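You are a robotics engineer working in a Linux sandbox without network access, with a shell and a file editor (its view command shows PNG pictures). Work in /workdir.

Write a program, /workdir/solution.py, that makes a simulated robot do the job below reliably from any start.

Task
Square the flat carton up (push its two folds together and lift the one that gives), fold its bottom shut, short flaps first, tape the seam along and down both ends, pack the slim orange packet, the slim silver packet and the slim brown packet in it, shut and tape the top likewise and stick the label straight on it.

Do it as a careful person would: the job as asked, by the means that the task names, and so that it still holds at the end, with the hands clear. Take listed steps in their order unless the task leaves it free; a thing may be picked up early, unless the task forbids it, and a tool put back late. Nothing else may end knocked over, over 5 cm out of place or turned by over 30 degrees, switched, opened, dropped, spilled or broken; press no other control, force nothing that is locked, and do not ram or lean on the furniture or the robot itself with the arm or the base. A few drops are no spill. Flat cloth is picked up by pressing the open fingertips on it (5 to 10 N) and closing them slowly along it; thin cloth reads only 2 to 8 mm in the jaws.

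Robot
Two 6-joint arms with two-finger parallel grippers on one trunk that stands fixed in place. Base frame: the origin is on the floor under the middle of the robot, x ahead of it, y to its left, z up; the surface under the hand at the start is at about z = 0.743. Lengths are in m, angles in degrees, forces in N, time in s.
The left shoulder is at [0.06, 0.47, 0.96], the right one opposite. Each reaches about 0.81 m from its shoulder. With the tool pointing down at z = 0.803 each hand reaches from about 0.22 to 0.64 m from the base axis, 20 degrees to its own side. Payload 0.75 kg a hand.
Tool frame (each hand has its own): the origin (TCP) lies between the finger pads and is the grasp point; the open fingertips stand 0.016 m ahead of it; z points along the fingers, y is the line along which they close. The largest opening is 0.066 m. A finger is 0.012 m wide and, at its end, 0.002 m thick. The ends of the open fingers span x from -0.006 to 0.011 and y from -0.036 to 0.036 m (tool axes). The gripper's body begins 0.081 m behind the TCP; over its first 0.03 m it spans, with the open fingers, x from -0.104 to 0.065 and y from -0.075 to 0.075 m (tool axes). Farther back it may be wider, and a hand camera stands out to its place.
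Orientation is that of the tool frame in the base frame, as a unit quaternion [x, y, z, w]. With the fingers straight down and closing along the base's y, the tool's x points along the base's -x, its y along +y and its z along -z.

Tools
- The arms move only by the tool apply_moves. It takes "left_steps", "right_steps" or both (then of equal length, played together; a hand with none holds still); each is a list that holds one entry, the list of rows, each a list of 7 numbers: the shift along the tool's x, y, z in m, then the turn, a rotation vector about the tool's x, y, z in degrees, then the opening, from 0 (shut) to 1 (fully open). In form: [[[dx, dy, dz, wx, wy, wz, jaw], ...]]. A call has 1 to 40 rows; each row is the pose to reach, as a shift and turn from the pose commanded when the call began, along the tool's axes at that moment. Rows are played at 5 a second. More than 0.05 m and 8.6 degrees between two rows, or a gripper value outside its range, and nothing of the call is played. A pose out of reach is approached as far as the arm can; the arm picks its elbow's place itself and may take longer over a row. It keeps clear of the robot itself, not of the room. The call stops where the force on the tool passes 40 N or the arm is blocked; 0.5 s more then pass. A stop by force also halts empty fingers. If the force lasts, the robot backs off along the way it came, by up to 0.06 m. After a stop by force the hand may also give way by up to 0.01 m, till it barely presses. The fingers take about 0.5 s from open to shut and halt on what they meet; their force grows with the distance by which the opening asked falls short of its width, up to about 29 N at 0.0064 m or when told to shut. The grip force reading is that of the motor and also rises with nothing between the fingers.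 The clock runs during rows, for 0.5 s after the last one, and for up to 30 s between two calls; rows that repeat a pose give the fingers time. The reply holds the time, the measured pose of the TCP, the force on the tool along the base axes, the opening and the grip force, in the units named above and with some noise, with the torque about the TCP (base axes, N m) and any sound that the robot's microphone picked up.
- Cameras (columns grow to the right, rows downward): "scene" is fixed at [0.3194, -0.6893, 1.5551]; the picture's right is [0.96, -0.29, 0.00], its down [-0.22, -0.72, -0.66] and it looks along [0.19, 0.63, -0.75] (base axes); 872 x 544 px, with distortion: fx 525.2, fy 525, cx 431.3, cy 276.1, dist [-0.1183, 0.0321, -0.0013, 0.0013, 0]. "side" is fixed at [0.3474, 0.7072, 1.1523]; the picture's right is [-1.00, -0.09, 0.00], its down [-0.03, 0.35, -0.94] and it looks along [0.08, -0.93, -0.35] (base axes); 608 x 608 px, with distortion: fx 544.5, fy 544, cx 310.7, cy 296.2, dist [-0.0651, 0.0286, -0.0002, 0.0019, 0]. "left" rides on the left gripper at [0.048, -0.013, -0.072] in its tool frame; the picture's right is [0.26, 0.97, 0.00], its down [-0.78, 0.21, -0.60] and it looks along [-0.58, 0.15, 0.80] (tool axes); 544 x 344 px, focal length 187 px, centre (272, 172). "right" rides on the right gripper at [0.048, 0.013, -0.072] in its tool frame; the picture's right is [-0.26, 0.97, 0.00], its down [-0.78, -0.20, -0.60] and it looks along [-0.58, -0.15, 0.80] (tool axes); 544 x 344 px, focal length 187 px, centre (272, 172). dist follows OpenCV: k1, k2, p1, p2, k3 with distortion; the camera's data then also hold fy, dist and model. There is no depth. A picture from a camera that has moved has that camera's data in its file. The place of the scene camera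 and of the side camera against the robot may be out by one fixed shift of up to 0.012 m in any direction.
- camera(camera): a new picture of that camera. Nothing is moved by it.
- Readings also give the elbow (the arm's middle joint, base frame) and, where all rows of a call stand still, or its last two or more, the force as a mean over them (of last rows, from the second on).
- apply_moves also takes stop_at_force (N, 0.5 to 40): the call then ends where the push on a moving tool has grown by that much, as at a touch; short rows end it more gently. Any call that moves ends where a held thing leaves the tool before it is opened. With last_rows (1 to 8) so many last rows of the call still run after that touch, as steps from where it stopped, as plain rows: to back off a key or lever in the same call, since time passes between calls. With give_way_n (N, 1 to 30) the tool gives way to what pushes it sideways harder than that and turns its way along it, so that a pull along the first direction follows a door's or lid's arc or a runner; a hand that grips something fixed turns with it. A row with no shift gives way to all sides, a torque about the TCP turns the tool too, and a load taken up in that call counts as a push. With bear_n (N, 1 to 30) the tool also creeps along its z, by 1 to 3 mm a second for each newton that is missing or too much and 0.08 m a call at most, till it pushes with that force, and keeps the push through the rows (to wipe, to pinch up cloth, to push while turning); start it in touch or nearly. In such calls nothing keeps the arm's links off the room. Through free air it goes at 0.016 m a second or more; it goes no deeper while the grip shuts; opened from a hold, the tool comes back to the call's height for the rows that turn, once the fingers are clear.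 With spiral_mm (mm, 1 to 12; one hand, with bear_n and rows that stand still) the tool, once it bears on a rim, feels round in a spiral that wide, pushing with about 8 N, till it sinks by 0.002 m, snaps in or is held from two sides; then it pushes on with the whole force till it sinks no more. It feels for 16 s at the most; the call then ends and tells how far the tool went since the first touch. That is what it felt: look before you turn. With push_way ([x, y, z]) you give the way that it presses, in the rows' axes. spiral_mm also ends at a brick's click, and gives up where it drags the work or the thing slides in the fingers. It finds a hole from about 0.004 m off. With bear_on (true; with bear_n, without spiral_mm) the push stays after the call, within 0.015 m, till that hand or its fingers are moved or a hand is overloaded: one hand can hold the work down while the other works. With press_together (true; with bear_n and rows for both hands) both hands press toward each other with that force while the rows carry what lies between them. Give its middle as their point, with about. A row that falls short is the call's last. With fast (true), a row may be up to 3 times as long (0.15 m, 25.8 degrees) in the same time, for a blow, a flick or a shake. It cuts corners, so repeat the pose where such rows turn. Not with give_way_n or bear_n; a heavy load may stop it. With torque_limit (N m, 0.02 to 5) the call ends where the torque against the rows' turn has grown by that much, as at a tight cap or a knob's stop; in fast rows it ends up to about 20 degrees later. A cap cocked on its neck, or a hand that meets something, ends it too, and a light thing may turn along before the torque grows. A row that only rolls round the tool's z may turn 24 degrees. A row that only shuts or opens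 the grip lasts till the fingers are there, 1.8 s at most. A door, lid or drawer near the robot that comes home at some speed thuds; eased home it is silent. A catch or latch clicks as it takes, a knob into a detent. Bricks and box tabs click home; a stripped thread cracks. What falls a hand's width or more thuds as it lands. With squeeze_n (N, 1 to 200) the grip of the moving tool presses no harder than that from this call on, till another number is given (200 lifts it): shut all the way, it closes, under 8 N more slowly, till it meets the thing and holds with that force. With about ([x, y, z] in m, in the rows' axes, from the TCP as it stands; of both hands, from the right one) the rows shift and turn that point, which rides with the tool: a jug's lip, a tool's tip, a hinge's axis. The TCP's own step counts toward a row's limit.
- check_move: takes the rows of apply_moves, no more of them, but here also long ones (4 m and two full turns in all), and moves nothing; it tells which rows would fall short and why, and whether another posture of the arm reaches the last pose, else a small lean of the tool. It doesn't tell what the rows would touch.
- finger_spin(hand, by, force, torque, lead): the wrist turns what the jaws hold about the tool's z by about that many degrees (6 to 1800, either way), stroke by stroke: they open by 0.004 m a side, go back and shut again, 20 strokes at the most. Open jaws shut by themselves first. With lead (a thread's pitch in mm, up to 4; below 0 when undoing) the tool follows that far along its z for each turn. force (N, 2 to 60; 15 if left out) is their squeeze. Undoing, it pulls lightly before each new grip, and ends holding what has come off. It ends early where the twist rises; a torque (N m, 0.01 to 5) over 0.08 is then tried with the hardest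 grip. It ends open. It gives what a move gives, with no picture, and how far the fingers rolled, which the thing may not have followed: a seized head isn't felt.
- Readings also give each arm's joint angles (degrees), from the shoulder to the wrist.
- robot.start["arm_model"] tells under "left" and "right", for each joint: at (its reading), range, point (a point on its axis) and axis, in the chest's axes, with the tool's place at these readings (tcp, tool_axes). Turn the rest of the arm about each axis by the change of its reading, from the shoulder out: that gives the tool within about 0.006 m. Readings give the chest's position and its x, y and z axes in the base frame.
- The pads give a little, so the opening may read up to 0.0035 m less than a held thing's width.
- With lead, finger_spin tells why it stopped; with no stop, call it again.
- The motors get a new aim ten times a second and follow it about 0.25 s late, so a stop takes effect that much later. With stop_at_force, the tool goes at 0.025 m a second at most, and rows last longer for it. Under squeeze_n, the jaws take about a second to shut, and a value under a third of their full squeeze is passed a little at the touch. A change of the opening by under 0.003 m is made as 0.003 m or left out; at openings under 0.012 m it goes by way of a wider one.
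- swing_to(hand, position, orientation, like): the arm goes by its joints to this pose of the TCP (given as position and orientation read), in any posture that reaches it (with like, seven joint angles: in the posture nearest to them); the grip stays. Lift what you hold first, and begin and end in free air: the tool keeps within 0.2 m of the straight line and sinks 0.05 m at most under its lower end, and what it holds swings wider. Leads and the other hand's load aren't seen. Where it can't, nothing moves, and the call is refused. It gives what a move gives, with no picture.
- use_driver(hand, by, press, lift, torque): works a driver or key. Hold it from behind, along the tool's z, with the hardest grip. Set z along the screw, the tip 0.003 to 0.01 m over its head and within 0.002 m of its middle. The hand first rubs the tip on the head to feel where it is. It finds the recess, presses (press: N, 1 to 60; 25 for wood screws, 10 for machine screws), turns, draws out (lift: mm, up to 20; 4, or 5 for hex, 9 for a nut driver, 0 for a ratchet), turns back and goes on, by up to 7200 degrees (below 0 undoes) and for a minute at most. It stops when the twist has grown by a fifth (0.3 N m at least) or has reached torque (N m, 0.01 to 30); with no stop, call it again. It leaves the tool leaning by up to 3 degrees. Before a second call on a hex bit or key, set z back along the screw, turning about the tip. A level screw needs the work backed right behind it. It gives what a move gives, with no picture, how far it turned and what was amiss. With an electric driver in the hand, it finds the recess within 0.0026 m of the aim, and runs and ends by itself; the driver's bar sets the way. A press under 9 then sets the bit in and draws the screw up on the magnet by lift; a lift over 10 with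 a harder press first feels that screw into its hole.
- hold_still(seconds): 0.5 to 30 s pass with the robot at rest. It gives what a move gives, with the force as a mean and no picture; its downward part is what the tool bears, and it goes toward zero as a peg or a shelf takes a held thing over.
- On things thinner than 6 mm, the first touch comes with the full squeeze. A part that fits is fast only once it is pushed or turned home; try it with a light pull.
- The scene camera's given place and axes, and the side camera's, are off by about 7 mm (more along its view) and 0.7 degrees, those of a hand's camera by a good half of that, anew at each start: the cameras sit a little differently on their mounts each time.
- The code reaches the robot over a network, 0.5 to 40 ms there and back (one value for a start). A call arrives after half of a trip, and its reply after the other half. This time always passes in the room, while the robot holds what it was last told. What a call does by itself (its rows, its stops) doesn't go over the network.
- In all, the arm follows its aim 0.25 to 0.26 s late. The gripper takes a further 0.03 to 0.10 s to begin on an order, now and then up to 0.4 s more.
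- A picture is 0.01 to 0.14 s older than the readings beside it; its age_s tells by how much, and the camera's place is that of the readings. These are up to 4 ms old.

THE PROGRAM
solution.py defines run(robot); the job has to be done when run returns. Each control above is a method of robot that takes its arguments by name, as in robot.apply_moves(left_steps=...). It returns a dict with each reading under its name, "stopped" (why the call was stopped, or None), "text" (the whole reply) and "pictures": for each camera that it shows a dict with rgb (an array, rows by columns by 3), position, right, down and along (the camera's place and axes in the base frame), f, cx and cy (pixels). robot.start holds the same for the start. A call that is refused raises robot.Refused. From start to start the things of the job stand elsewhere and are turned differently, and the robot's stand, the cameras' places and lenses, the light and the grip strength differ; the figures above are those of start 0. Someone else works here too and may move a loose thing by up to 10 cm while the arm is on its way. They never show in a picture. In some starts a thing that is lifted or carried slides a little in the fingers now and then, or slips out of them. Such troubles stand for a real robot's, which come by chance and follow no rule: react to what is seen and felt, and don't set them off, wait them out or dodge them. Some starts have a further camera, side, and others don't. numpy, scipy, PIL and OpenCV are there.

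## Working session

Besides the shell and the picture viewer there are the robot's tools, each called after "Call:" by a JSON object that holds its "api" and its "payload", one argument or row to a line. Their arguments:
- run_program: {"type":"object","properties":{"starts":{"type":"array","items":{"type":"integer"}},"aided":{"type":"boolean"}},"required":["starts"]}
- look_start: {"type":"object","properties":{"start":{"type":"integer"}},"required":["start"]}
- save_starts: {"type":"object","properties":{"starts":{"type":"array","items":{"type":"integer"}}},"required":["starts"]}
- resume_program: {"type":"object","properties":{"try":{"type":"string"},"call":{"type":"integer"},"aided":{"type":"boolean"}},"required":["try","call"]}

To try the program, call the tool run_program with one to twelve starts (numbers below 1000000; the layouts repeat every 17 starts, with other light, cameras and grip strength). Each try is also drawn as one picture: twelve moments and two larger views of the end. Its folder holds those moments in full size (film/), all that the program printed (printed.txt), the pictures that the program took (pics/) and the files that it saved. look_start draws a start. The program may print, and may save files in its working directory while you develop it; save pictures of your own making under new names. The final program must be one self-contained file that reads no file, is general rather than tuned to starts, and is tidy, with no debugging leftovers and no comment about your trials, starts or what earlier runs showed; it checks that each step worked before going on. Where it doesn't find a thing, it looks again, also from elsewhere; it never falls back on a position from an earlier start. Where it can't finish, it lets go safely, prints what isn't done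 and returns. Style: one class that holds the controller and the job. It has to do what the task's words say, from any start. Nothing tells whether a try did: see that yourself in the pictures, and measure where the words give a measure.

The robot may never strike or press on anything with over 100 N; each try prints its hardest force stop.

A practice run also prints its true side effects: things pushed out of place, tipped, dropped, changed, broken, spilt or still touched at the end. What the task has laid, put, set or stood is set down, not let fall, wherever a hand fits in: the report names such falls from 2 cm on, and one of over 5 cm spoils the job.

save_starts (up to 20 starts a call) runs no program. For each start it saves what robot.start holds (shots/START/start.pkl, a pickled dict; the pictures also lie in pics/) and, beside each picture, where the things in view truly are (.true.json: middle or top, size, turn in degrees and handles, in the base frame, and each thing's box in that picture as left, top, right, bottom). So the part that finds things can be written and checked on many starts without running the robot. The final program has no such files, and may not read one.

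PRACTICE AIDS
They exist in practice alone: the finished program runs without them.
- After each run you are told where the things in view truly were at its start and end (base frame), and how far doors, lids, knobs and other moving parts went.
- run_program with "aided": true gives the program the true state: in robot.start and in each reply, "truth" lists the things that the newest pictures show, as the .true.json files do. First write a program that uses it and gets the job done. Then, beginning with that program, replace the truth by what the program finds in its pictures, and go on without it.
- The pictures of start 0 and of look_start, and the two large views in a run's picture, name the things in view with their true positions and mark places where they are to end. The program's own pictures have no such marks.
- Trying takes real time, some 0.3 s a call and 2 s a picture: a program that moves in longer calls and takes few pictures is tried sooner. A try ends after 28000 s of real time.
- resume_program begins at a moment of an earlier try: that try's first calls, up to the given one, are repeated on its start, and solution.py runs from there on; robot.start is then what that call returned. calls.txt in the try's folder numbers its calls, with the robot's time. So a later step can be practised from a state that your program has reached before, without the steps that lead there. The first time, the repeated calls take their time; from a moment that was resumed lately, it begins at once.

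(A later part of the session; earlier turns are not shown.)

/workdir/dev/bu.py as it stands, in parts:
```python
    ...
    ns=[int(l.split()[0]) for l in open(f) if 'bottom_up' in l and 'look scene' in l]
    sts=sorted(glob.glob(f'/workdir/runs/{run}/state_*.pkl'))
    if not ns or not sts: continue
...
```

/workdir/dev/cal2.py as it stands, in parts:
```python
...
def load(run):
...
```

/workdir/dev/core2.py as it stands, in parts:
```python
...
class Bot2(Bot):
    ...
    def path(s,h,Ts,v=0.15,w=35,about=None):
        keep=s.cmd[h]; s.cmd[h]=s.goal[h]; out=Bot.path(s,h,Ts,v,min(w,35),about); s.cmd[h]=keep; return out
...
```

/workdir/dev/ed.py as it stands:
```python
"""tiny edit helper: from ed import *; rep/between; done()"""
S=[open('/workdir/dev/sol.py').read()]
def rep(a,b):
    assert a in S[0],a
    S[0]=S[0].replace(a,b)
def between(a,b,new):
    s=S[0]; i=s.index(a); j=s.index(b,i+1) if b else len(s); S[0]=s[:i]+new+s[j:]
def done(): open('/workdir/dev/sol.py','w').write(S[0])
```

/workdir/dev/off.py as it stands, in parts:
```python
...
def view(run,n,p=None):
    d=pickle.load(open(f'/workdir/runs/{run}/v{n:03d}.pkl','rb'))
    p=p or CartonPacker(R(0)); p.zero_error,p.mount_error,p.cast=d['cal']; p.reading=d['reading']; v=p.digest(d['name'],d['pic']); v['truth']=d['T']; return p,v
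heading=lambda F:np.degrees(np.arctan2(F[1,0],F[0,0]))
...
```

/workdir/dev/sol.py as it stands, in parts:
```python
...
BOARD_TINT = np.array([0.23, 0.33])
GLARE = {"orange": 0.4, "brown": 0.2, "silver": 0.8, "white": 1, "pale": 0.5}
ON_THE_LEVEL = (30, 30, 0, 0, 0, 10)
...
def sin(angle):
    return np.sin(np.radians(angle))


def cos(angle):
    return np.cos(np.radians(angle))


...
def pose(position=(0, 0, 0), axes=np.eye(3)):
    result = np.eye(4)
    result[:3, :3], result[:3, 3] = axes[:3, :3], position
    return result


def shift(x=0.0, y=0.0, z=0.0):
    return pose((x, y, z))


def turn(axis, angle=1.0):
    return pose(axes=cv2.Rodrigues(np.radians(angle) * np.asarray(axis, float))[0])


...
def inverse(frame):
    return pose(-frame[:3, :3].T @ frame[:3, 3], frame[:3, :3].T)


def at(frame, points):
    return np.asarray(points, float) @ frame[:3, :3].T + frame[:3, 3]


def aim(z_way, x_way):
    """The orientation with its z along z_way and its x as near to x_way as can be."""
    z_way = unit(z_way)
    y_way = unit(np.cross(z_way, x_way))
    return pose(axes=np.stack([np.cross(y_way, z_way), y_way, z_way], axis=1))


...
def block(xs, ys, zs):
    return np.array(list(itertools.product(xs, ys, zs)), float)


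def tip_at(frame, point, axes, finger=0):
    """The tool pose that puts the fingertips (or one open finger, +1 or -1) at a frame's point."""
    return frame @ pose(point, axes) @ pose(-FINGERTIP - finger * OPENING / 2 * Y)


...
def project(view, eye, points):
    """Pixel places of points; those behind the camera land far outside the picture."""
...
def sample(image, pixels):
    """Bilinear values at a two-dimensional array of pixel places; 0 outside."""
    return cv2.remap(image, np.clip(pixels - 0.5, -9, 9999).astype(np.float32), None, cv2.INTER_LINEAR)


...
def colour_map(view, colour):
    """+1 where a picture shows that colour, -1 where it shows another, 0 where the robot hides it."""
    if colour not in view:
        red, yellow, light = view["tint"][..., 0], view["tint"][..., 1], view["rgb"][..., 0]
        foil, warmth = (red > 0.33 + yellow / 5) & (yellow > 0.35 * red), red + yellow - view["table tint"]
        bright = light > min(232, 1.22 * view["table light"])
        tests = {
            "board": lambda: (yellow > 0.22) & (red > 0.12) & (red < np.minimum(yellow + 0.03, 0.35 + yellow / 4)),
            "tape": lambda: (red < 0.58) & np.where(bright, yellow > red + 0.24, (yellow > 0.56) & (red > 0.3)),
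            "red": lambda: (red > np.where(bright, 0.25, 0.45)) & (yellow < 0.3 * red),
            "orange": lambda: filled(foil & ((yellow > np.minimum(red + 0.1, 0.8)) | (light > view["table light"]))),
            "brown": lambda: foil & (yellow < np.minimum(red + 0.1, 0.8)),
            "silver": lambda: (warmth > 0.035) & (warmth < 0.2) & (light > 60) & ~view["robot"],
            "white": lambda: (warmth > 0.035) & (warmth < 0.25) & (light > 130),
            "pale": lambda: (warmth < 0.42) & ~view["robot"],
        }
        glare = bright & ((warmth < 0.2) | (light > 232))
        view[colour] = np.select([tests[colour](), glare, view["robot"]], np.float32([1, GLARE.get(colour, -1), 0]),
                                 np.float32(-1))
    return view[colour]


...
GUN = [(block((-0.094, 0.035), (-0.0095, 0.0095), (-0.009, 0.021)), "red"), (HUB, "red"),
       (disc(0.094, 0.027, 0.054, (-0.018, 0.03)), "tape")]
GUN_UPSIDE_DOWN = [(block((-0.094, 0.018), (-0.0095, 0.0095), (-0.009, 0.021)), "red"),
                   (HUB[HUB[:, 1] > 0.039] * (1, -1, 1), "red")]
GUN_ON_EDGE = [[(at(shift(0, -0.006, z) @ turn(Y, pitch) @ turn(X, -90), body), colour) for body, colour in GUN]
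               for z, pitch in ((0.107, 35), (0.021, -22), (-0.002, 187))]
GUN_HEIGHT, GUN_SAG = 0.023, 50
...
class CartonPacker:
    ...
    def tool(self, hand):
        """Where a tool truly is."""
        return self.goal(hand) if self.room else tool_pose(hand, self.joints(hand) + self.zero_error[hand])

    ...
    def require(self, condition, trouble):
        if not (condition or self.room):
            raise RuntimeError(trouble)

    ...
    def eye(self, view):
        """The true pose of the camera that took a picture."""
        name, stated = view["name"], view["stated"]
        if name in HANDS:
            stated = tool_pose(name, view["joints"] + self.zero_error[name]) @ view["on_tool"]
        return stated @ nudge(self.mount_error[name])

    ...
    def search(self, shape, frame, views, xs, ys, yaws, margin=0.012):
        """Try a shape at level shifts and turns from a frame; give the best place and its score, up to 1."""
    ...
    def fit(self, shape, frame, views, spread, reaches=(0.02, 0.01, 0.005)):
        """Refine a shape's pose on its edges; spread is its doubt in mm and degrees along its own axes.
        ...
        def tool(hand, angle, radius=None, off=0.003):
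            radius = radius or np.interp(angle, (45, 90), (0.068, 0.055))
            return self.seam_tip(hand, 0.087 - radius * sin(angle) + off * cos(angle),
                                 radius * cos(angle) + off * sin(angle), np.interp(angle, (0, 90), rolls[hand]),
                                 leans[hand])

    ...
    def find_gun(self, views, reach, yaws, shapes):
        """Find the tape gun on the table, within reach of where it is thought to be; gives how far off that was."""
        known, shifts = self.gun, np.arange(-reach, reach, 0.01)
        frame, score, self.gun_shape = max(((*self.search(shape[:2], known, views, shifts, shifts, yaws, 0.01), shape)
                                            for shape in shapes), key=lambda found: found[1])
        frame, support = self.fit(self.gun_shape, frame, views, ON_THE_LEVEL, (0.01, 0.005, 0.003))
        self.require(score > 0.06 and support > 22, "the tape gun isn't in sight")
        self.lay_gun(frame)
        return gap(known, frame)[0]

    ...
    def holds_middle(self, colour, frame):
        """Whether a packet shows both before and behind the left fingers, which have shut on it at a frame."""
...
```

View /workdir/v/m.png

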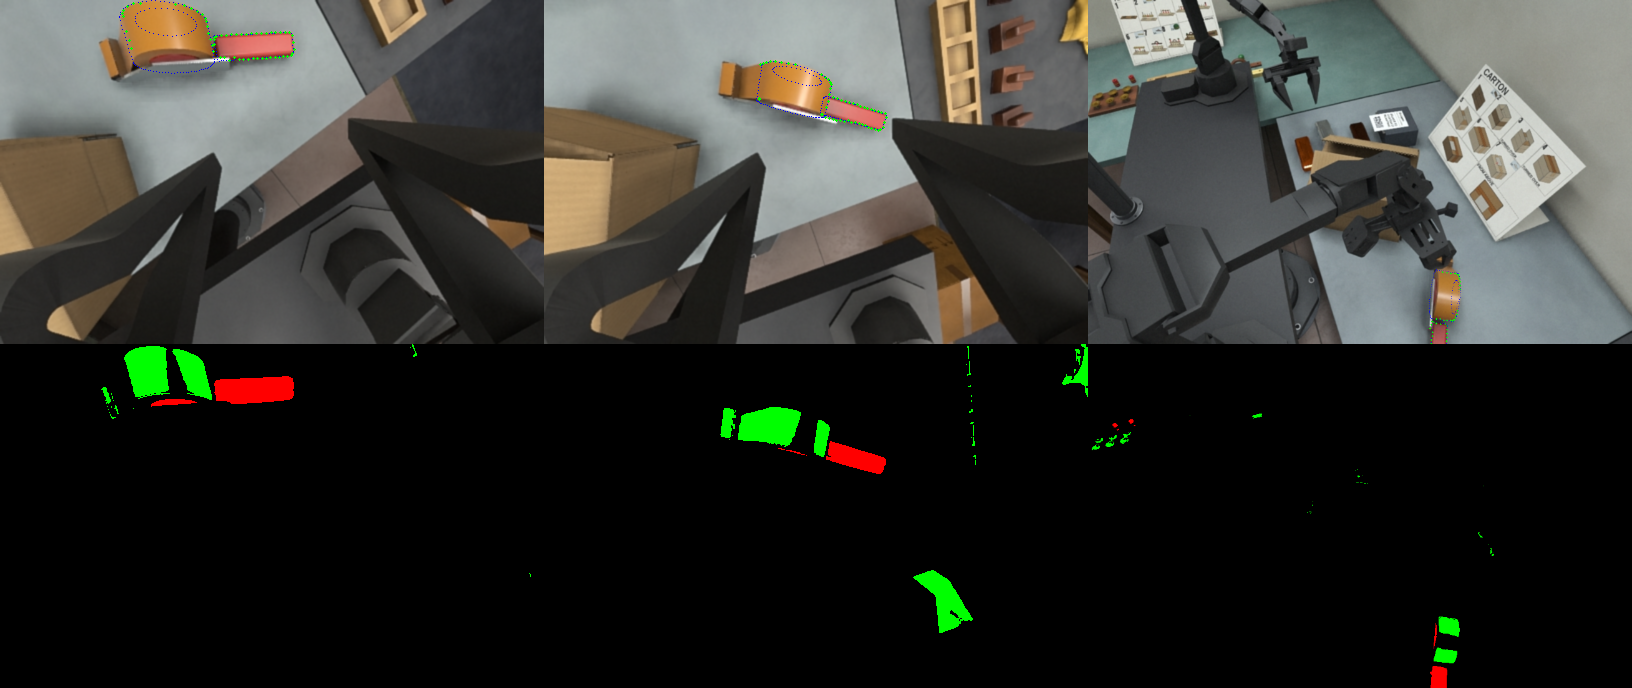

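```bash
cd /workdir/dev; cat > /tmp/g5.py <<'E'
import sys,re,os; sys.path.insert(0,'/workdir/dev')
from off import *
from multiprocessing import Pool
C=[];seen=set()
for f in sorted(glob.glob('/workdir/runs/*/out.txt'))[::-1]:
    run=f.split('/')[-2]
    for l in open(f):
        m=re.match(r'  gun (\d+) moved \d+ err \S+ \S+ score (\S+,\S+) (\d+) tilt (\d+)',l)
        if not m or not os.path.exists(f'/workdir/runs/{run}/v{int(m[1])-7:03d}.pkl'): continue
        t=pickle.load(open(f'/workdir/runs/{run}/v{int(m[1]):03d}.pkl','rb'))['T']['red tape gun']
        k=(run.split('_')[1],round(t['centre'][0],2),round(t['centre'][1],2),t['tilt'],m[2][:4] if t['tilt']==90 else '')
        if k in seen: continue
        seen.add(k)
        if t['tilt']>5 or float(m[2].split(',')[0])<.4: C.append((run,int(m[1])))
E3=[[s[0],s[2]] for s in GUN_ON_EDGE]
def one(c):
    run,last=c
    sf=glob.glob('/workdir/runs/*_'+run.split('_')[1]+'/state_*.pkl'); st=pickle.load(open(sorted(sf)[-1],'rb'))
    V=[view(run,n) for n in (last-7,last-4,last-1,last)]; p=V[0][0]; V=[v for _,v in V]
    t=V[-1]['truth']['red tape gun']; K=pose((round(t['centre'][0],2),round(t['centre'][1],2),st['table']+GUN_HEIGHT)); sh=np.arange(-.2,.2,.01); o=[]
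    for S in [GUN,GUN_UPSIDE_DOWN,*E3]:
        F,sc=p.search(S[:2],K,V,sh,sh,range(0,360,6),.01); F,n=p.fit(S,F,V,ON_THE_LEVEL,(.01,.005,.003)); o.append((sc,n))
    return f"{run} {last} t{t['tilt']} z{(t['centre'][2]-st['table'])*1000:.0f} at {t['centre'][0]:.2f},{t['centre'][1]:.2f} "+' '.join('%.2f/%d'%x for x in o)+f' -> {np.argmax([a for a,b in o])} {np.argmax([a*b for a,b in o])} {np.argmax([b for a,b in o])}'
print(len(C))
with Pool(2) as P:
    for r in P.imap(one,C[:60]): print(r,flush=True)
E
timeout 570 ./py /tmp/g5.py
```

```text
66
113_start122 332 t90 z45 at 0.51,-0.45 0.07/86 0.20/88 0.05/28 0.25/162 0.37/177 -> 4 4 4
113_start122 347 t90 z45 at 0.51,-0.45 0.04/95 0.15/35 -0.00/67 0.20/139 0.25/175 -> 4 4 4
113_start122 362 t90 z45 at 0.51,-0.45 0.08/72 0.27/33 -0.01/4 0.20/152 0.27/173 -> 4 4 4
113_start122 397 t90 z45 at 0.51,-0.45 0.06/87 0.11/31 0.00/0 0.28/175 0.33/198 -> 4 4 4
113_start122 427 t90 z45 at 0.51,-0.45 0.11/85 0.24/76 0.03/13 0.24/145 0.36/179 -> 4 4 4
094_start82 152 t0 z27 at 0.51,-0.58 0.36/153 0.14/25 0.04/33 0.04/31 0.03/36 -> 0 0 0
093_start68 671 t176 z26 at 0.63,-0.37 0.09/43 0.38/115 -0.01/26 -0.01/95 0.10/133 -> 1 1 4
089_start59 298 t90 z49 at 0.70,-0.36 0.44/158 0.27/67 0.12/94 0.52/222 0.24/140 -> 3 3 3
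089_start59 313 t176 z27 at 0.66,-0.37 0.02/63 0.38/176 -0.05/0 -0.03/105 -0.03/164 -> 1 1 1
089_start59 527 t90 z49 at 0.62,-0.41 0.10/68 0.20/67 0.02/55 0.17/165 0.02/91 -> 1 3 3
089_start59 542 t175 z27 at 0.59,-0.46 -0.03/62 0.44/137 -0.05/1 -0.04/35 -0.04/39 -> 1 1 1
089_start59 565 t176 z27 at 0.44,-0.41 0.06/68 0.50/130 0.00/0 0.03/38 0.04/40 -> 1 1 1
080_start36 157 t175 z26 at 0.30,-0.46 0.03/26 0.28/81 0.00/0 0.02/22 0.01/19 -> 1 1 1
080_start36 179 t176 z26 at 0.50,-0.42 0.05/91 0.50/155 -0.03/0 0.05/62 0.04/68 -> 1 1 1
079_start38 158 t175 z28 at 0.64,-0.61 0.08/64 0.49/142 0.03/42 0.06/44 0.03/42 -> 1 1 1
079_start38 173 t176 z28 at 0.54,-0.47 0.01/46 0.50/142 -0.05/0 0.03/101 -0.04/76 -> 1 1 1
079_start38 194 t176 z28 at 0.44,-0.41 0.02/81 0.45/144 -0.03/0 -0.00/41 0.01/61 -> 1 1 1
078_start38 159 t90 z50 at 0.76,-0.42 0.02/48 0.05/33 -0.02/7 -0.02/10 -0.01/9 -> 1 1 0
078_start38 174 t90 z50 at 0.75,-0.46 0.04/45 0.08/37 -0.04/17 -0.02/130 -0.03/33 -> 1 1 3
078_start38 196 t90 z50 at 0.74,-0.48 0.04/43 0.12/44 -0.05/11 -0.03/29 -0.03/29 -> 1 1 1
078_start38 215 t90 z50 at 0.76,-0.48 0.02/51 0.03/50 -0.05/7 -0.05/24 -0.05/28 -> 1 1 0
077_start40 157 t90 z48 at 0.62,-0.49 0.02/70 0.17/60 -0.03/83 0.12/193 0.01/123 -> 1 3 3
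077_start40 172 t176 z26 at 0.53,-0.58 -0.01/64 0.43/138 -0.05/7 -0.02/108 -0.05/58 -> 1 1 1
076_start40 201 t90 z48 at 0.62,-0.49 0.03/72 0.17/56 -0.03/86 0.11/195 0.01/125 -> 1 3 3
076_start40 221 t90 z48 at 0.62,-0.49 0.18/91 0.23/61 0.01/108 0.27/230 0.10/110 -> 3 3 3
076_start40 245 t90 z48 at 0.64,-0.51 0.10/79 0.14/71 -0.03/0 -0.05/170 -0.05/66 -> 1 1 3
076_start40 269 t90 z48 at 0.65,-0.53 0.09/82 0.20/56 -0.02/55 0.13/183 0.04/118 -> 1 3 3
076_start40 288 t90 z48 at 0.65,-0.53 0.15/121 0.22/68 0.06/97 0.23/196 0.11/128 -> 3 3 3
076_start38 268 t174 z28 at 0.64,-0.61 0.09/64 0.47/144 0.02/43 0.05/111 0.03/42 -> 1 1 1
076_start38 283 t176 z28 at 0.55,-0.55 0.02/52 0.48/151 -0.03/48 -0.01/96 -0.01/82 -> 1 1 1
076_start38 298 t176 z28 at 0.52,-0.54 0.03/57 0.53/156 -0.04/32 -0.04/92 -0.04/24 -> 1 1 1
076_start38 335 t176 z28 at 0.51,-0.52 0.05/45 0.61/154 -0.03/0 -0.03/23 -0.03/68 -> 1 1 1
076_start38 350 t176 z28 at 0.50,-0.52 0.05/45 0.46/150 -0.03/0 -0.03/0 -0.03/0 -> 1 1 1
076_start38 365 t176 z28 at 0.51,-0.51 0.04/53 0.42/150 -0.03/0 -0.04/0 -0.03/66 -> 1 1 1
076_start38 386 t176 z28 at 0.50,-0.51 0.02/59 0.51/170 -0.03/29 0.03/111 -0.00/113 -> 1 1 1
076_start36 223 t178 z28 at 0.47,-0.51 0.02/13 0.16/64 0.01/2 0.02/12 0.03/10 -> 1 1 1
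076_start36 240 t174 z26 at 0.45,-0.54 0.04/111 0.36/106 0.05/45 0.06/45 0.06/46 -> 1 1 0
076_start36 412 t176 z26 at 0.34,-0.46 0.04/37 0.38/90 -0.01/1 0.04/23 0.03/34 -> 1 1 1
076_start36 535 t176 z26 at 0.37,-0.51 0.03/41 0.25/95 -0.01/2 0.02/22 0.02/23 -> 1 1 1
076_start33 303 t175 z25 at 0.56,-0.49 0.00/0 0.53/128 0.00/0 0.00/0 0.00/0 -> 1 1 1
076_start33 421 t176 z25 at 0.41,-0.47 0.19/86 0.66/155 0.03/17 0.11/40 0.09/37 -> 1 1 1
076_start33 539 t176 z25 at 0.58,-0.48 0.17/110 0.58/167 -0.01/3 0.16/73 0.13/69 -> 1 1 1
076_start33 654 t176 z25 at 0.31,-0.52 0.05/4 0.37/68 0.02/3 0.04/17 0.04/17 -> 1 1 1
075_start40 198 t90 z48 at 0.62,-0.44 0.07/84 0.11/43 0.01/87 0.23/212 0.07/132 -> 3 3 3
075_start40 217 t90 z48 at 0.62,-0.44 0.25/143 0.29/69 0.03/111 0.41/240 0.16/157 -> 3 3 3
075_start40 236 t90 z48 at 0.62,-0.44 0.14/94 0.21/55 -0.05/0 0.07/191 -0.03/21 -> 1 3 3
075_start40 274 t90 z48 at 0.62,-0.44 0.25/142 0.28/72 0.01/106 0.45/236 0.15/146 -> 3 3 3
075_start38 202 t176 z28 at 0.57,-0.44 -0.00/39 0.37/120 -0.04/0 -0.05/44 -0.04/59 -> 1 1 1
075_start38 277 t90 z50 at 0.76,-0.42 0.03/48 0.06/35 -0.02/11 -0.01/13 -0.01/11 -> 1 1 0
075_start38 296 t90 z50 at 0.76,-0.42 0.20/65 0.14/47 -0.05/0 0.02/157 0.02/42 -> 0 0 3
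075_start38 330 t90 z50 at 0.59,-0.38 0.04/81 0.11/37 -0.02/21 0.11/143 0.02/86 -> 1 3 3
075_start38 368 t90 z50 at 0.59,-0.38 0.11/118 0.21/59 -0.01/67 0.18/208 0.00/116 -> 1 3 3
075_start36 197 t176 z26 at 0.30,-0.44 0.03/37 0.25/77 0.00/0 0.02/27 0.03/32 -> 1 1 1
075_start36 271 t4 z31 at 0.37,-0.59 0.39/163 0.18/42 0.03/44 0.01/22 0.01/23 -> 0 0 0
075_start36 411 t90 z48 at 0.34,-0.52 0.08/25 0.07/30 0.08/77 0.22/119 0.10/84 -> 3 3 3
075_start36 426 t90 z48 at 0.43,-0.47 0.07/63 0.15/59 0.04/81 0.44/218 0.22/125 -> 3 3 3
075_start36 450 t90 z48 at 0.43,-0.47 0.05/33 0.09/32 0.03/49 0.21/159 0.23/117 -> 4 3 3
075_start36 490 t90 z48 at 0.43,-0.47 0.08/44 0.11/41 0.07/82 0.32/174 0.16/112 -> 3 3 3
074_start36 625 t90 z81 at 0.65,-0.36 0.15/97 0.12/44 0.11/179 -0.02/52 -0.03/40 -> 0 2 2
072_start36 245 t176 z26 at 0.48,-0.53 0.04/44 0.36/98 -0.01/5 0.04/30 0.03/33 -> 1 1 1
```

```bash
cd /workdir/dev; cat > e_tmp.py <<'E'
from ed import *
rep("""        known, shifts = self.gun, np.arange(-reach, reach, 0.01)
        frame, score, self.gun_shape = max(((*self.search(shape[:2], known, views, shifts, shifts, yaws, 0.01), shape)
                                            for shape in shapes), key=lambda found: found[1])
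        frame, support = self.fit(self.gun_shape, frame, views, ON_THE_LEVEL, (0.01, 0.005, 0.003))
        self.require(score > 0.06 and support > 22, "the tape gun isn't in sight")
""","""        known, shifts, finds = self.gun, np.arange(-reach, reach, 0.01), []
        for shape in shapes:
            frame, score = self.search(shape[:2], known, views, shifts, shifts, yaws, 0.01)
            finds.append((*self.fit(shape, frame, views, ON_THE_LEVEL, (0.01, 0.005, 0.003)), score, shape))
            if score > 0.6:
                break
        frame, support, score, self.gun_shape = max(finds, key=lambda found: found[1] * (found[2] + 0.25))
        self.require(support > (22 if score > 0.06 else 120), "the tape gun isn't in sight")
""")
rep("""GUN_ON_EDGE = [[(at(shift(0, -0.006, z) @ turn(Y, pitch) @ turn(X, -90), body), colour) for body, colour in GUN]
""","""GUN_ON_EDGE = [[(at(shift(0, -0.006, z) @ turn(Y, pitch) @ turn(X, -90), body), colour) for body, colour in GUN[::2]]
""")
done()
E
./py e_tmp.py; sed -n 1326,1432p sol.py; grep -h "middle" ../runs/113_*/out.txt | awk '{print $3}' | sort | uniq -c
```

```text
    def find_packet(self, colour, views, reach, yaws):
        """Find a packet on the table, within reach of where it is thought to be; gives how far off that was."""
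        feeder, half = self.obstacles["feeder"]
        self.overlook(at(feeder, block(*zip(-half, half))), views, colour)
        known = self.packet
        self.packet, score = self.pinpoint([(PACKET, colour)], known, views, reach, yaws)
        self.require(score * np.sqrt(len(views)) > 0.33, f"the {colour} packet isn't in sight")
        return gap(known, self.packet)[0]

    def holds_middle(self, colour, frame):
        """Whether a packet shows both before and behind the left fingers, which have shut on it at a frame."""
        if self.room:
            return True
        view, = self.look("left")
        patches = [block(np.linspace(0.018, 0.03, 4) * end, np.linspace(-0.02, 0.02, 9), (0.015 + 0.003 * end,))
                   for end in (-1, 1)]
        shown = sample(colour_map(view, colour), project(view, self.eye(view), at(frame, patches))) > 0
        return shown.mean(axis=1).min() > 0.3

    def pack(self, colour, side, option):
        """Take a packet by its sides and lay it lengthwise in the box, a little to one side of the middle."""
        off_centre, spin, lean = option["left"]
        held = turn(Z, spin) @ shift(-off_centre)

        def grasp(frame, up, lean=lean):
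            return tip_at(frame, (0, 0, 0.008 + up), aim((sin(lean), 0, -cos(lean)), -X))

        self.jaw["left"] = 1.0
        self.obstacles["box"] = (self.box, np.array([HALF_LENGTH, HALF_WIDTH, RIM]) + 0.015)
        self.travel(left=grasp(self.packet @ held, 0.2))
        self.move(left=grasp(self.packet @ held @ shift(-0.04), 0.1, 8))
        self.require(self.room or self.find_packet(colour, self.look("left"), 0.1, range(-16, 17, 8)) < 0.025,
                     f"the {colour} packet was moved")
        packet = self.packet @ held
        self.move(left=grasp(packet, 0.025))
        self.settle("left")
        self.move(speed=0.025, wary=True, left=grasp(packet, 0))
        self.grip("left", 0, 9)
        self.require(0.04 < self.width("left") < 0.06, f"the fingers missed the {colour} packet")
        doubt = f"the fingers may have the {colour} packet by its end only"
        self.require(self.trouble == doubt or self.holds_middle(colour, packet), doubt)
        self.lift("left", grasp(packet, 0.1), shift(min(0.0, 0.45 - packet[0, 3])) @ grasp(packet, 0.21))
        self.travel(speed=0.12, left=grasp(self.floor() @ shift(-0.1, 0.2), 0.245))
        del self.obstacles["box"]
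        self.move(left=grasp(self.floor() @ shift(-0.065), 0.24))
        self.find_box()
        bed = self.floor()
        self.move(left=[grasp(bed @ shift(-0.03), 0.18), grasp(bed @ shift(-0.013), 0.13)])
        self.move(speed=0.025, wary=True, left=[grasp(bed, 0.09), grasp(bed @ shift(y=0.005 * side), 0.035)])
        self.settle("left")
        self.move(speed=0.025, left=grasp(bed @ shift(y=0.005 * side), 0.009))
        self.require(self.width("left") > 0.04, f"the {colour} packet slipped from the fingers")
        self.grip("left", 0.058)
        self.move(left=[grasp(bed, 0.09), grasp(bed @ shift(-0.05), 0.2)])

    def rake(self, lean):
        """Draw a packet toward the robot with the open fingers, clear of the label feeder."""
        packet = self.packet @ turn(Z, 90)
        packet = packet @ turn(Z, 180 * (packet[0, 0] < 0))

        def tool(x, z):
            return tip_at(packet, (x, 0, z), aim((sin(lean["left"]), 0, -cos(lean["left"])), X))

        self.jaw["left"] = 1.0
        self.travel(left=tool(-0.02, 0.13))
        self.move(speed=0.06, left=[tool(0.03, 0.04), tool(0.042, 0.025), tool(0.042, 0.006), tool(-0.035, 0.006)])
        self.move(left=[tool(-0.025, 0.03), tool(-0.04, 0.13)])

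    def sweep(self, way, grip):
        """Slide the box sideways and back, to push off a packet that lies too near it for the hand."""
        self.lead_by_flap([self.box, *self.to_spot(self.box @ shift(y=way))], self.find_box, grip)

    def floor(self):
        return self.box @ shift(z=0.0075 - TAPED)

    def find_packed(self, colour):
        """Look into the box; gives whether the packet is in it."""
        self.view_box()
        views = self.look_from("right", at(self.box, (-0.01, -0.02, 0.17)), self.floor()[:3, 3])
        self.packet, score = self.pinpoint([(PACKET, "orange")], self.floor(), views, 0.066, range(-90, 90, 9))
        if colour != "orange":
            shade = "pale" if colour == "silver" else colour
            self.overlook(at(self.packet, PACKET), views, shade)
            self.packet, score = self.pinpoint([(PACKET, shade)], self.floor(), views, 0.066, range(-90, 90, 9))
        return score > 0.38

    def shove(self, side, spin):
        """Push the packet in the middle of the box squarely against a long wall, to make room for the next."""
        along, across, _ = at(inverse(self.box), self.packet[:3, 3])
        behind = np.clip(side * across - 0.032, -0.07, 0)

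        def tool(x, y, z=0.012):
            tip, body = (along + x, side * y, z), np.array([0.022 * cos(spin["right"]), 0, z + 0.115])
            return tip_at(self.floor(), tip, aim(tip - body, cos(spin["right"]) * X))

        self.jaw["right"] = 0.0
        self.travel(right=tool(0, behind, 0.22))
        self.move(right=tool(0, behind, 0.04))
        self.settle("right")
        self.move(speed=0.05, right=[tool(0, behind), tool(0, 0.018), tool(0, -0.005)])
        for x, depth in ((0.04, 0.024), (-0.04, 0.03), (0.04, 0.03)):
            self.move(speed=0.06, right=[tool(x, y) for y in (-0.005, depth, depth, -0.005)])
        self.move(right=[tool(0, 0, 0.04), tool(0, 0, 0.22)])

    # ------------------------------------------------------------ the label

    def find_label(self, views, reach):
      9 False
     22 True
```

```bash
cd /workdir/dev; cat > /tmp/hm.py <<'E'
import sys,re,os; sys.path.insert(0,'/workdir/dev')
from off import *
ims=[]
for f in sorted(glob.glob('/workdir/runs/113_*/out.txt')):
    run=f.split('/')[-2]; st=pickle.load(open(sorted(glob.glob(f'/workdir/runs/{run}/state_*.pkl'))[0],'rb'))
    for l in open(f):
        m=re.match(r'  > pack (\w+) \S+ \[\(([\d.]+), (\d+), (\d+)\)',l)
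        if m: col,off,spin,lean=m[1],float(m[2]),int(m[3]),int(m[4])
        m=re.match(r'  middle (\d+) (\w+)',l)
        if not m: continue
        p,v=view(run,int(m[1])); T=p.tool('left')
        G=tip_at(np.eye(4),(0,0,.008),aim((sin(lean),0,-cos(lean)),-X)); F=T@inverse(G); dz=F[2,3]-st['table']
        F=pose([*F[:2,3],st['table']],turn(Z,heading(F)))
        t=v['truth'][f'slim {col} packet']; c=at(inverse(F),np.add(t['centre'],st['offset']))
        patches=[block(np.linspace(0.018,0.03,4)*end,np.linspace(-0.02,0.02,9),(0.015+0.003*end,)) for end in(-1,1)]
        U=project(v,p.eye(v),at(F,patches)); sh=sample(colour_map(v,col),U)>0
        print(run,m[1],m[2],col,off,lean,(c*1000).round(),'dz %.0f'%(dz*1000),sh.mean(1).round(2))
        if m[2]=='False':
            im=v['rgb'][:,:,::-1].astype(np.uint8).copy()
            for u,s in zip(U.reshape(-1,2),sh.ravel()): cv2.circle(im,tuple(u.astype(int)),1,(0,255,0) if s else (255,0,255),-1)
            im=cv2.resize(im[0:260,140:400],None,fx=1.3,fy=1.3); cv2.putText(im,run[9:]+':'+m[1],(3,15),0,.5,(0,255,255)); ims.append(im)
ims+=[0*ims[0]]*(10-len(ims))
cv2.imwrite('/workdir/v/m.png',np.vstack([np.hstack(ims[:5]),np.hstack(ims[5:10])]))
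E
./py /tmp/hm.py
```

```text
113_start119 369 True orange 0.03 28 [29.  0. 12.] dz -1 [1.   0.75]
113_start119 434 False silver 0.0 28 [ 1.  0. 12.] dz 2 [0.78 0.17]
113_start119 559 True brown 0.0 28 [-13.   1.  12.] dz 1 [1.   0.94]
113_start120 370 True orange 0.015 28 [19. -1. 12.] dz 1 [1.   0.69]
113_start120 435 True silver 0.0 28 [-4. -1. 12.] dz -1 [0.72 0.75]
113_start120 516 True brown 0.0 28 [ 5. -0. 12.] dz -0 [0.92 0.47]
113_start121 434 True orange 0.0 28 [ 6. -1. 11.] dz -0 [1.   0.89]
113_start121 497 True silver 0.0 28 [ 5.  1. 11.] dz -1 [0.72 0.89]
113_start121 561 False brown 0.0 28 [ 7.  1. 11.] dz -2 [1.   0.03]
113_start124 370 True orange 0.0 28 [ 3. -2. 12.] dz 1 [1.   0.72]
113_start124 435 False silver 0.0 28 [ 3. -2. 12.] dz -2 [0.69 0.31]
113_start124 537 False brown 0.0 28 [ 3. -2. 12.] dz -2 [1.   0.19]
113_start125 368 True orange 0.0 28 [ 4.  3. 12.] dz -2 [1.   0.42]
113_start125 427 True silver 0.0 28 [ 2.  4. 12.] dz -1 [0.81 0.89]
113_start125 488 True brown 0.03 28 [34. -3. 12.] dz -0 [0.97 0.64]
113_start126 372 False orange 0.0 28 [ 1.  4. 12.] dz -0 [0.94 0.06]
113_start126 473 True silver 0.0 28 [ 2.  4. 12.] dz 1 [0.89 0.94]
113_start126 556 True brown 0.0 28 [-11.   2.  12.] dz -1 [0.94 0.86]
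113_start127 369 True orange 0.0 28 [ 5. -1. 12.] dz -2 [1.   0.86]
113_start127 430 True silver 0.0 28 [ 4. -1. 12.] dz -1 [0.81 0.89]
113_start127 496 True brown 0.03 28 [34. -2. 12.] dz 0 [0.83 0.53]
113_start128 371 False orange 0.0 24 [ 4.  2. 11.] dz -2 [1.   0.08]
113_start128 470 False silver 0.0 28 [-5. -2. 11.] dz 0 [0.78 0.22]
113_start128 594 True brown 0.0 28 [ 6. -2. 11.] dz -1 [1.   0.78]
113_start129 374 True orange 0.03 28 [32. -9. 12.] dz -1 [0.94 0.78]
113_start129 432 False silver 0.0 24 [72.  3. 12.] dz -2 [0.   0.94]
113_start129 473 True silver 0.0 24 [ 4.  4. 12.] dz -1 [0.81 0.53]
113_start129 536 True brown 0.03 28 [32. -1. 12.] dz -1 [0.86 0.31]
113_start130 370 False orange 0.0 24 [ 5. -3. 12.] dz -2 [1.   0.33]
113_start130 467 True silver 0.0 24 [-10.  -2.  11.] dz -0 [0.86 0.78]
113_start130 548 True brown 0.0 24 [ 6.  3. 12.] dz -1 [1.   0.83]
```

View /workdir/v/m.png

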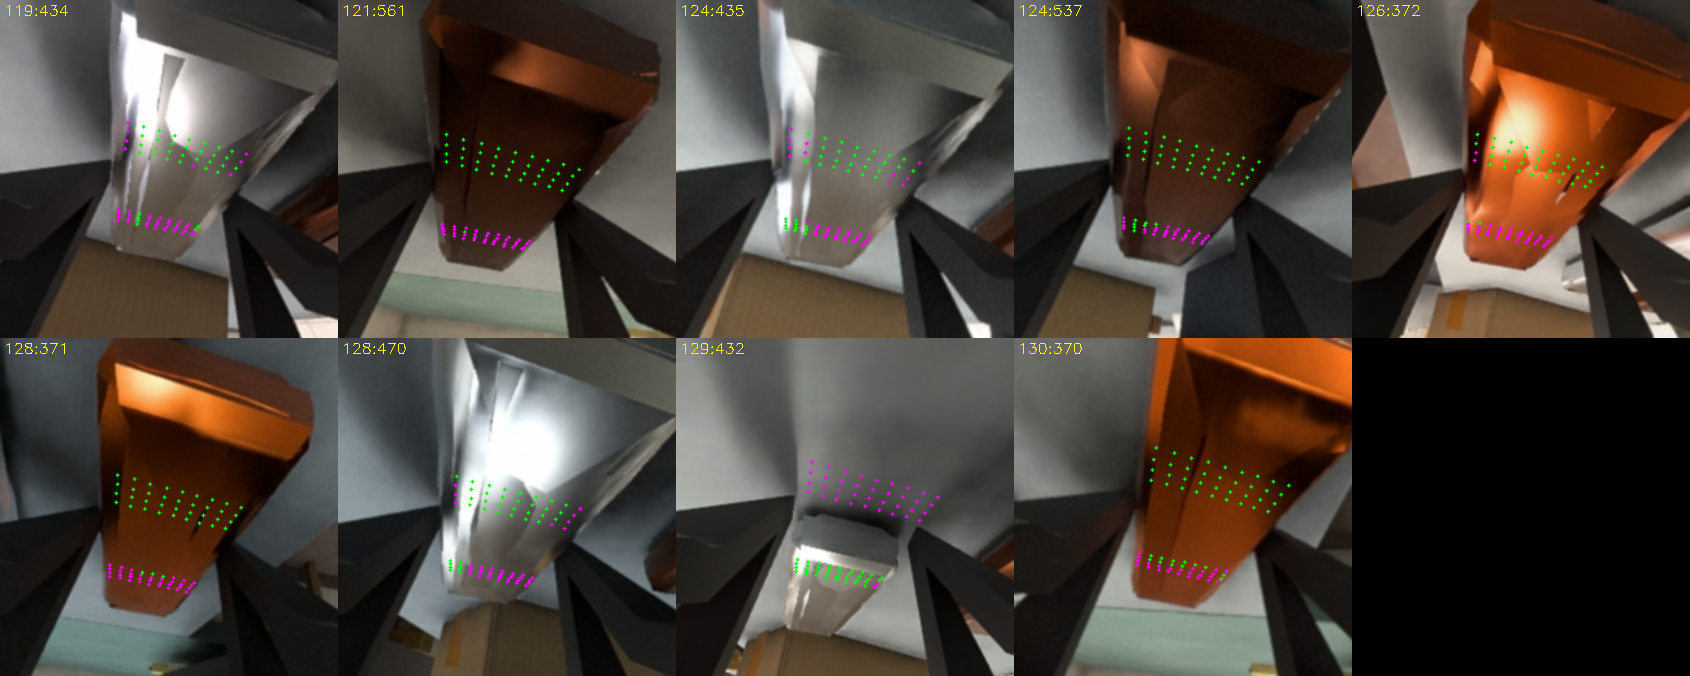

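```bash
cd /workdir/dev; cat > e_tmp.py <<'E'
from ed import *
rep("""            "pale": lambda: (warmth < 0.42) & ~view["robot"],
""","""            "pale": lambda: (warmth < 0.42) & ~view["robot"],
            "warm": lambda: warmth > 0.035,
""")
rep('"white": 1, "pale": 0.5}','"white": 1, "pale": 0.5, "warm": 0.5}')
rep("def holds_middle(self, colour, frame):","def holds_middle(self, frame):")
rep("shown = sample(colour_map(view, colour), project","shown = sample(colour_map(view, \"warm\"), project")
rep("self.holds_middle(colour, packet)","self.holds_middle(packet)")
done()
E
./py e_tmp.py; sed -i "s/colour_map(v,col)/colour_map(v,'warm')/" /tmp/hm.py; ./py /tmp/hm.py | awk '{print $1,$2,$4,$(NF-2),$(NF-1),$NF}' | paste - - ; cat ../runs/110_start97/exp_used.py; ls -d ../runs/110_*; head -20 ../runs/110_start97/out.txt; ./L 113_129 428 440
```

```text
113_start119 369 orange -1 [1. 1.]	113_start119 434 silver [0.92 1. ]
113_start119 559 brown 1 [1. 1.]	113_start120 370 orange 1 [1. 1.]
113_start120 435 silver -1 [0.89 0.97]	113_start120 516 brown -0 [1. 1.]
113_start121 434 orange -0 [1. 1.]	113_start121 497 silver -1 [1. 1.]
113_start121 561 brown -2 [1. 1.]	113_start124 370 orange 1 [1. 1.]
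113_start124 435 silver [0.83 1. ]	113_start124 537 brown -2 [1. 1.]
113_start125 368 orange -2 [1. 1.]	113_start125 427 silver -1 [0.83 0.89]
113_start125 488 brown -0 [1. 1.]	113_start126 372 orange -0 [1. 1.]
113_start126 473 silver 1 [0.97 0.94]	113_start126 556 brown -1 [1. 1.]
113_start127 369 orange -2 [1. 1.]	113_start127 430 silver [0.92 1. ]
113_start127 496 brown 0 [1. 1.]	113_start128 371 orange -2 [1. 1.]
113_start128 470 silver [0.94 1. ]	113_start128 594 brown -1 [1. 1.]
113_start129 374 orange -1 [1. 1.]	113_start129 432 silver -2 [0. 1.]
113_start129 473 silver -1 [0.89 0.97]	113_start129 536 brown -1 [1. 1.]
113_start130 370 orange -2 [1. 1.]	113_start130 467 silver -0 [1. 1.]
113_start130 548 brown -1 [1. 1.]	
from devrun import *
class E(Dev):
    def probe(s,colour,offs,option):
        off_centre,spin,lean=option['left']
        def grasp(frame,up): return tip_at(frame,(0,0,.008+up),aim((sin(lean),0,-cos(lean)),-X))
        s.jaw['left']=1.0
        s.travel(left=grasp(s.packet@turn(Z,spin),.2))
        for off in offs:
            P=s.packet@turn(Z,spin)@shift(-off)
            s.move(left=grasp(P,.03)); s.settle('left'); s.move(speed=.05,left=grasp(P,0)); s.grip('left',0,9)
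            if not s.room:
                s.look('left','scene'); print('PROBE',colour,s.n-1,off,spin,lean,round(s.width('left'),3)); pickle.dump((s.packet,P),open(f'probe_{s.n-1}.pkl','wb'))
            s.grip('left',.066); s.move(left=grasp(P,.03))
        s.move(left=grasp(P,.2))
def run(robot):
    s=E(robot); s.go(0,1)
    views=s.view_table('left')
    for colour in('orange','silver','brown'):
        try:
            s.packet=shift(.42,.22,s.table); s.find_packet(colour,views,.26,range(-90,90,9))
            opts=[(0,sp,20) for sp in((0,180) if s.packet[1,0]<0 else (180,0))]
            s.perform(s.probe,opts,colour,(0,.03,.058,-.05))
        except RuntimeError as e: print('skip',colour,e); s.recover()
../runs/110_start107
../runs/110_start108
../runs/110_start109
../runs/110_start110
../runs/110_start111
../runs/110_start112
../runs/110_start113
../runs/110_start114
../runs/110_start115
../runs/110_start117
../runs/110_start118
../runs/110_start97
  adjust 0.88 err 2,0,2 0.2 0.7,0.4,-0.9,-2.1,0.6,3.0 -0.5,-0.4,0.5,1.0,-1.1,2.3
CK 77 0:get_bearings t 123.7 c 0.340,0.001,0.736 y-61 t0 w2 b0,-0,0,0 t0,-0,0,0
  label 87 err -0,1 0.1 score 0.93
CK 87 1:find_feeder t 142.1 c 0.340,0.001,0.736 y-61 t0 w2 b0,-0,0,0 t0,-0,0,0
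  packet orange 97 err 2,-0 -0 score 0.67
  > probe orange [(0, 180, 20), (0, 0, 20)] room 0.8 1.0
PROBE orange 104 0 180 20 0.051
PROBE orange 111 0.03 180 20 0.051
PROBE orange 119 0.058 180 20 0.051
PROBE orange 129 -0.05 180 20 0.051
  packet silver 133 err 5,1 1 score 0.62
  > probe silver [(0, 0, 20), (0, 0, 20)] room 1.0 1.0
PROBE silver 139 0 0 20 0.052
PROBE silver 149 0.03 0 20 0.052
PROBE silver 159 0.058 0 20 0.051
PROBE silver 167 -0.05 0 20 0.0
  packet brown 171 err 6,0 -0 score 0.86
  > probe brown [(0, 0, 20), (0, 0, 20)] l@444 obst room -0.9 1.0
skip brown the work is out of reach
429 pack:1354 move | l e -1,-0,-1 F 0,-0,1 w66 | c 0.438,0.002,0.788 y-25 t90 w88 b90,90,90,90 t-0,0,1,0
430 pack:1356 move | l e -3,1,-2 F -1,1,2 w66 | c 0.438,0.002,0.788 y-25 t90 w88 b90,90,90,90 t-0,0,1,0
431 pack:1357 grip | l e -2,1,-2 F -1,1,3 w51 | c 0.438,0.002,0.788 y-25 t90 w88 b90,90,90,90 t-0,0,1,0
433 recover:601 press | l e -0,0,-0 F -1,0,0 w51 | r e -0,0,0 F -2,-0,0 w66 | c 0.438,0.002,0.788 y-25 t90 w88 b90,90,90,90 t-0,0,1,0
434 recover:604 grip | r e -0,0,0 F -0,0,-0 w66 | c 0.438,0.002,0.788 y-25 t90 w88 b90,90,90,90 t-0,0,1,0
435 rise:564 travel | l e -0,1,-156 F -1,-0,-1 w38 | r e -1,-0,-20 F -0,1,-2 w66 | c 0.438,0.002,0.788 y-25 t90 w88 b90,90,90,90 t-0,0,1,0 stopped in row 4 (left hand): the held thing left the tool; the command
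436 recover:601 press | l e -0,-1,0 F 0,0,-2 w66 | r e 1,1,2 F 0,-0,-1 w66 | c 0.438,0.002,0.788 y-25 t90 w88 b90,90,90,90 t-0,0,1,0
437 recover:604 grip | l e -0,-1,0 F -0,-1,-2 w66 | c 0.438,0.002,0.788 y-25 t90 w88 b90,90,90,90 t-0,0,1,0
438 recover:604 grip | r e 1,1,2 F 1,1,-1 w66 | c 0.438,0.002,0.788 y-25 t90 w88 b90,90,90,90 t-0,0,1,0
439 rise:564 travel | l e -0,1,5 F 0,0,-1 w66 | r e 1,0,5 F -0,0,-1 w66 | c 0.438,0.002,0.788 y-25 t90 w88 b90,90,90,90 t-0,0,1,0
440 stand_by:573 travel | l e -1,1,5 F 0,-0,-2 w66 | r e 0,2,3 F -3,-2,-2 w66 | c 0.438,0.002,0.788 y-25 t90 w88 b90,90,90,90 t-0,0,1,0
```

```bash
cd /workdir/dev; sed -n 1433,1488p sol.py; grep -n "way_back\|self.grip(" sol.py; cat > /tmp/hm2.py <<'E'
import sys,re,os; sys.path.insert(0,'/workdir/dev')
from off import *
R_={}
for f in sorted(glob.glob('/workdir/runs/110_*/out.txt')):
    run=f.split('/')[-2]; st=pickle.load(open(sorted(glob.glob(f'/workdir/runs/{run}/state_*.pkl'))[0],'rb'))
    for l in open(f):
        if not l.startswith('PROBE'): continue
        _,col,n,off,spin,lean,w=l.split()
        if float(w)<.04: continue
        p,v=view(run,int(n)); _,F=pickle.load(open(f'/workdir/runs/{run}/probe_{n}.pkl','rb'))
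        t=v['truth'][f'slim {col} packet']; c=at(inverse(F),np.add(t['centre'],st['offset']))
        patches=[block(np.linspace(0.018,0.03,4)*end,np.linspace(-0.02,0.02,9),(0.015+0.003*end,)) for end in(-1,1)]
        U=project(v,p.eye(v),at(F,patches)); sh=sample(colour_map(v,'warm'),U)>0
        R_.setdefault(round(c[0]*100),[]).append('%s%.1f'%(col[0],sh.mean(1).min()))
for k in sorted(R_): print(k,*sorted(R_[k],key=lambda s:s[1:]))
E
./py /tmp/hm2.py
```

```text
    def find_label(self, views, reach):
        """Find the label on its feeder, within reach of where it is thought to be; gives how far off that was."""
        known = self.label
        frame, score = self.pinpoint([(LABEL, "white")], pose(known[:3, 3]), views, reach, range(-60, 61, 8))
        self.require(score > 0.3, "the label isn't in sight")
        self.label = frame
        self.obstacles["feeder"] = (frame @ shift(0.015, 0, -LABEL_HEIGHT / 2), np.array([0.072, 0.06, 0.04]))
        return gap(known, frame)[0]

    def is_labelled(self):
        """Step back and see whether the label lies straight on the box."""
        self.view_box()
        label, score = self.pinpoint([(LABEL, "pale")], self.box @ LABEL_PLACE, self.look(*HANDS, "scene"), 0.04,
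                                     range(-30, 31, 6))
        return score > 0.3 and gap(label, self.box)[1] < 8

    def dab(self, frame, x, y):
        """Press the shut right fingertips on a point."""
        def tool(z):
            return tip_at(frame, (x, y, z), turn(X, 25) @ aim(-Z, -Y))

        self.push["right"] = 0 * Z
        self.move(right=[shift(z=0.02) @ self.goal("right")] * 2)
        self.travel(right=tool(0.03))
        self.move(speed=0.06, right=tool(0))
        self.press(right=-5 * Z)

    def stick_label(self, grip):
        """Peel the label off the feeder by its free end, lay it lengthwise on a top flap and press it down.

        A grip is the hand's angle to the label's length, and its tilt.
        """
        (skew, tilt), place = grip["left"], self.box @ LABEL_PLACE

        def pinch(frame, x, z, more=0):
            return tip_at(frame, (x, 0, z), turn(Y, tilt + more) @ turn(Z, skew) @ aim(X, -Y))

        self.jaw = {"left": 0.45, "right": 0.0}
        self.travel(left=pinch(self.label, -0.09, 0.07, 15))
        self.require(self.room or self.find_label(self.look("left", "scene"), 0.1) < 0.015, "the label was moved")
        self.move(left=pinch(self.label, -0.075, 0))
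        self.move(speed=0.05, left=pinch(self.label, -0.04, 0))
        self.grip("left", 0)
        self.move(speed=0.05, left=[pinch(self.label, -0.04, z, -5) for z in (0.015, 0.14)])
        self.travel(left=pinch(place, -0.027, 0.1, -5))
        self.move(speed=0.05, left=[pinch(place, *stage) for stage in
                                    ((-0.027, 0.048, -5), (-0.032, 0.035, -4), (-0.037, 0.02, -2), (-0.04, 0.006, 2))])
        self.dab(place, 0.03, 0)
        self.jaw["left"] = 0.2
        self.move(left=[pinch(place, -0.04, 0.012, 2)] * 2)
        self.move(speed=0.05, left=pinch(place, -0.09, 0.015, 2))
        self.move(left=pinch(place, -0.17, 0.07, 10))
        for x, y in ((0, 0), (-0.025, 0), (-0.047, 0.024), (-0.047, -0.024), (0.047, -0.024), (0.047, 0.024)):
            self.dab(place, x, y)

    # ------------------------------------------------------------ the job
354:        self.way_back = {}      # for a hand that has lifted something: the poses by which it is set down again
581:        self.way_back[hand] = [shift(z=0.001) @ self.goal(hand)]
584:            self.way_back[hand].insert(0, tool)
588:        self.grip(hand, self.width(hand) + 0.03)
589:        self.way_back.pop(hand, None)
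595:        self.travel(**{hand: self.way_back[hand][0]})
596:        self.move(**{hand: self.way_back[hand]})
602:        self.way_back = {hand: way for hand, way in self.way_back.items()
606:        free = [hand for hand in HANDS if hand not in self.way_back]
608:            self.grip(hand, self.width(hand) + 0.015)
612:        for hand in list(self.way_back):
1040:        self.grip("right", 0, 20)
1043:        self.grip("right", release)
1194:        self.grip("right", 0)
1364:        self.grip("left", 0, 9)
1379:        self.grip("left", 0.058)
1475:        self.grip("left", 0)
-6 o0.0 o0.0 b0.0 s0.0
-5 s0.0 s0.0 o0.2 s0.2 o0.2 s0.2 s0.2 o0.2 o0.2 s0.3 b0.5 s0.5 s0.5 o0.5 o0.6 o0.6 o0.6 o1.0 b1.0
-4 s0.8
-3 s0.8
-1 s0.8 s0.8 o1.0 o1.0 o1.0
0 s0.5 s0.6 s0.8 s0.8 s0.9 s0.9 s0.9 s0.9 b0.9 s0.9 b1.0 o1.0 b1.0 o1.0 o1.0 o1.0 o1.0 o1.0 o1.0 o1.0
2 o1.0 o1.0
3 s0.3 s0.5 s0.7 s0.7 s0.9 s0.9 s0.9 b0.9 s0.9 o1.0 b1.0 s1.0 o1.0 o1.0 b1.0 o1.0 o1.0 o1.0 o1.0 o1.0 o1.0
4 s0.6
5 o0.5 o0.7 o0.7 o0.7 b0.7
6 s0.0 b0.0 s0.0 o0.0 s0.1 s0.1 s0.2 s0.2 o0.2 s0.4 s0.4 b0.4 o0.4 s0.4 o0.6 o0.6 o0.7 o1.0
7 s0.4
```

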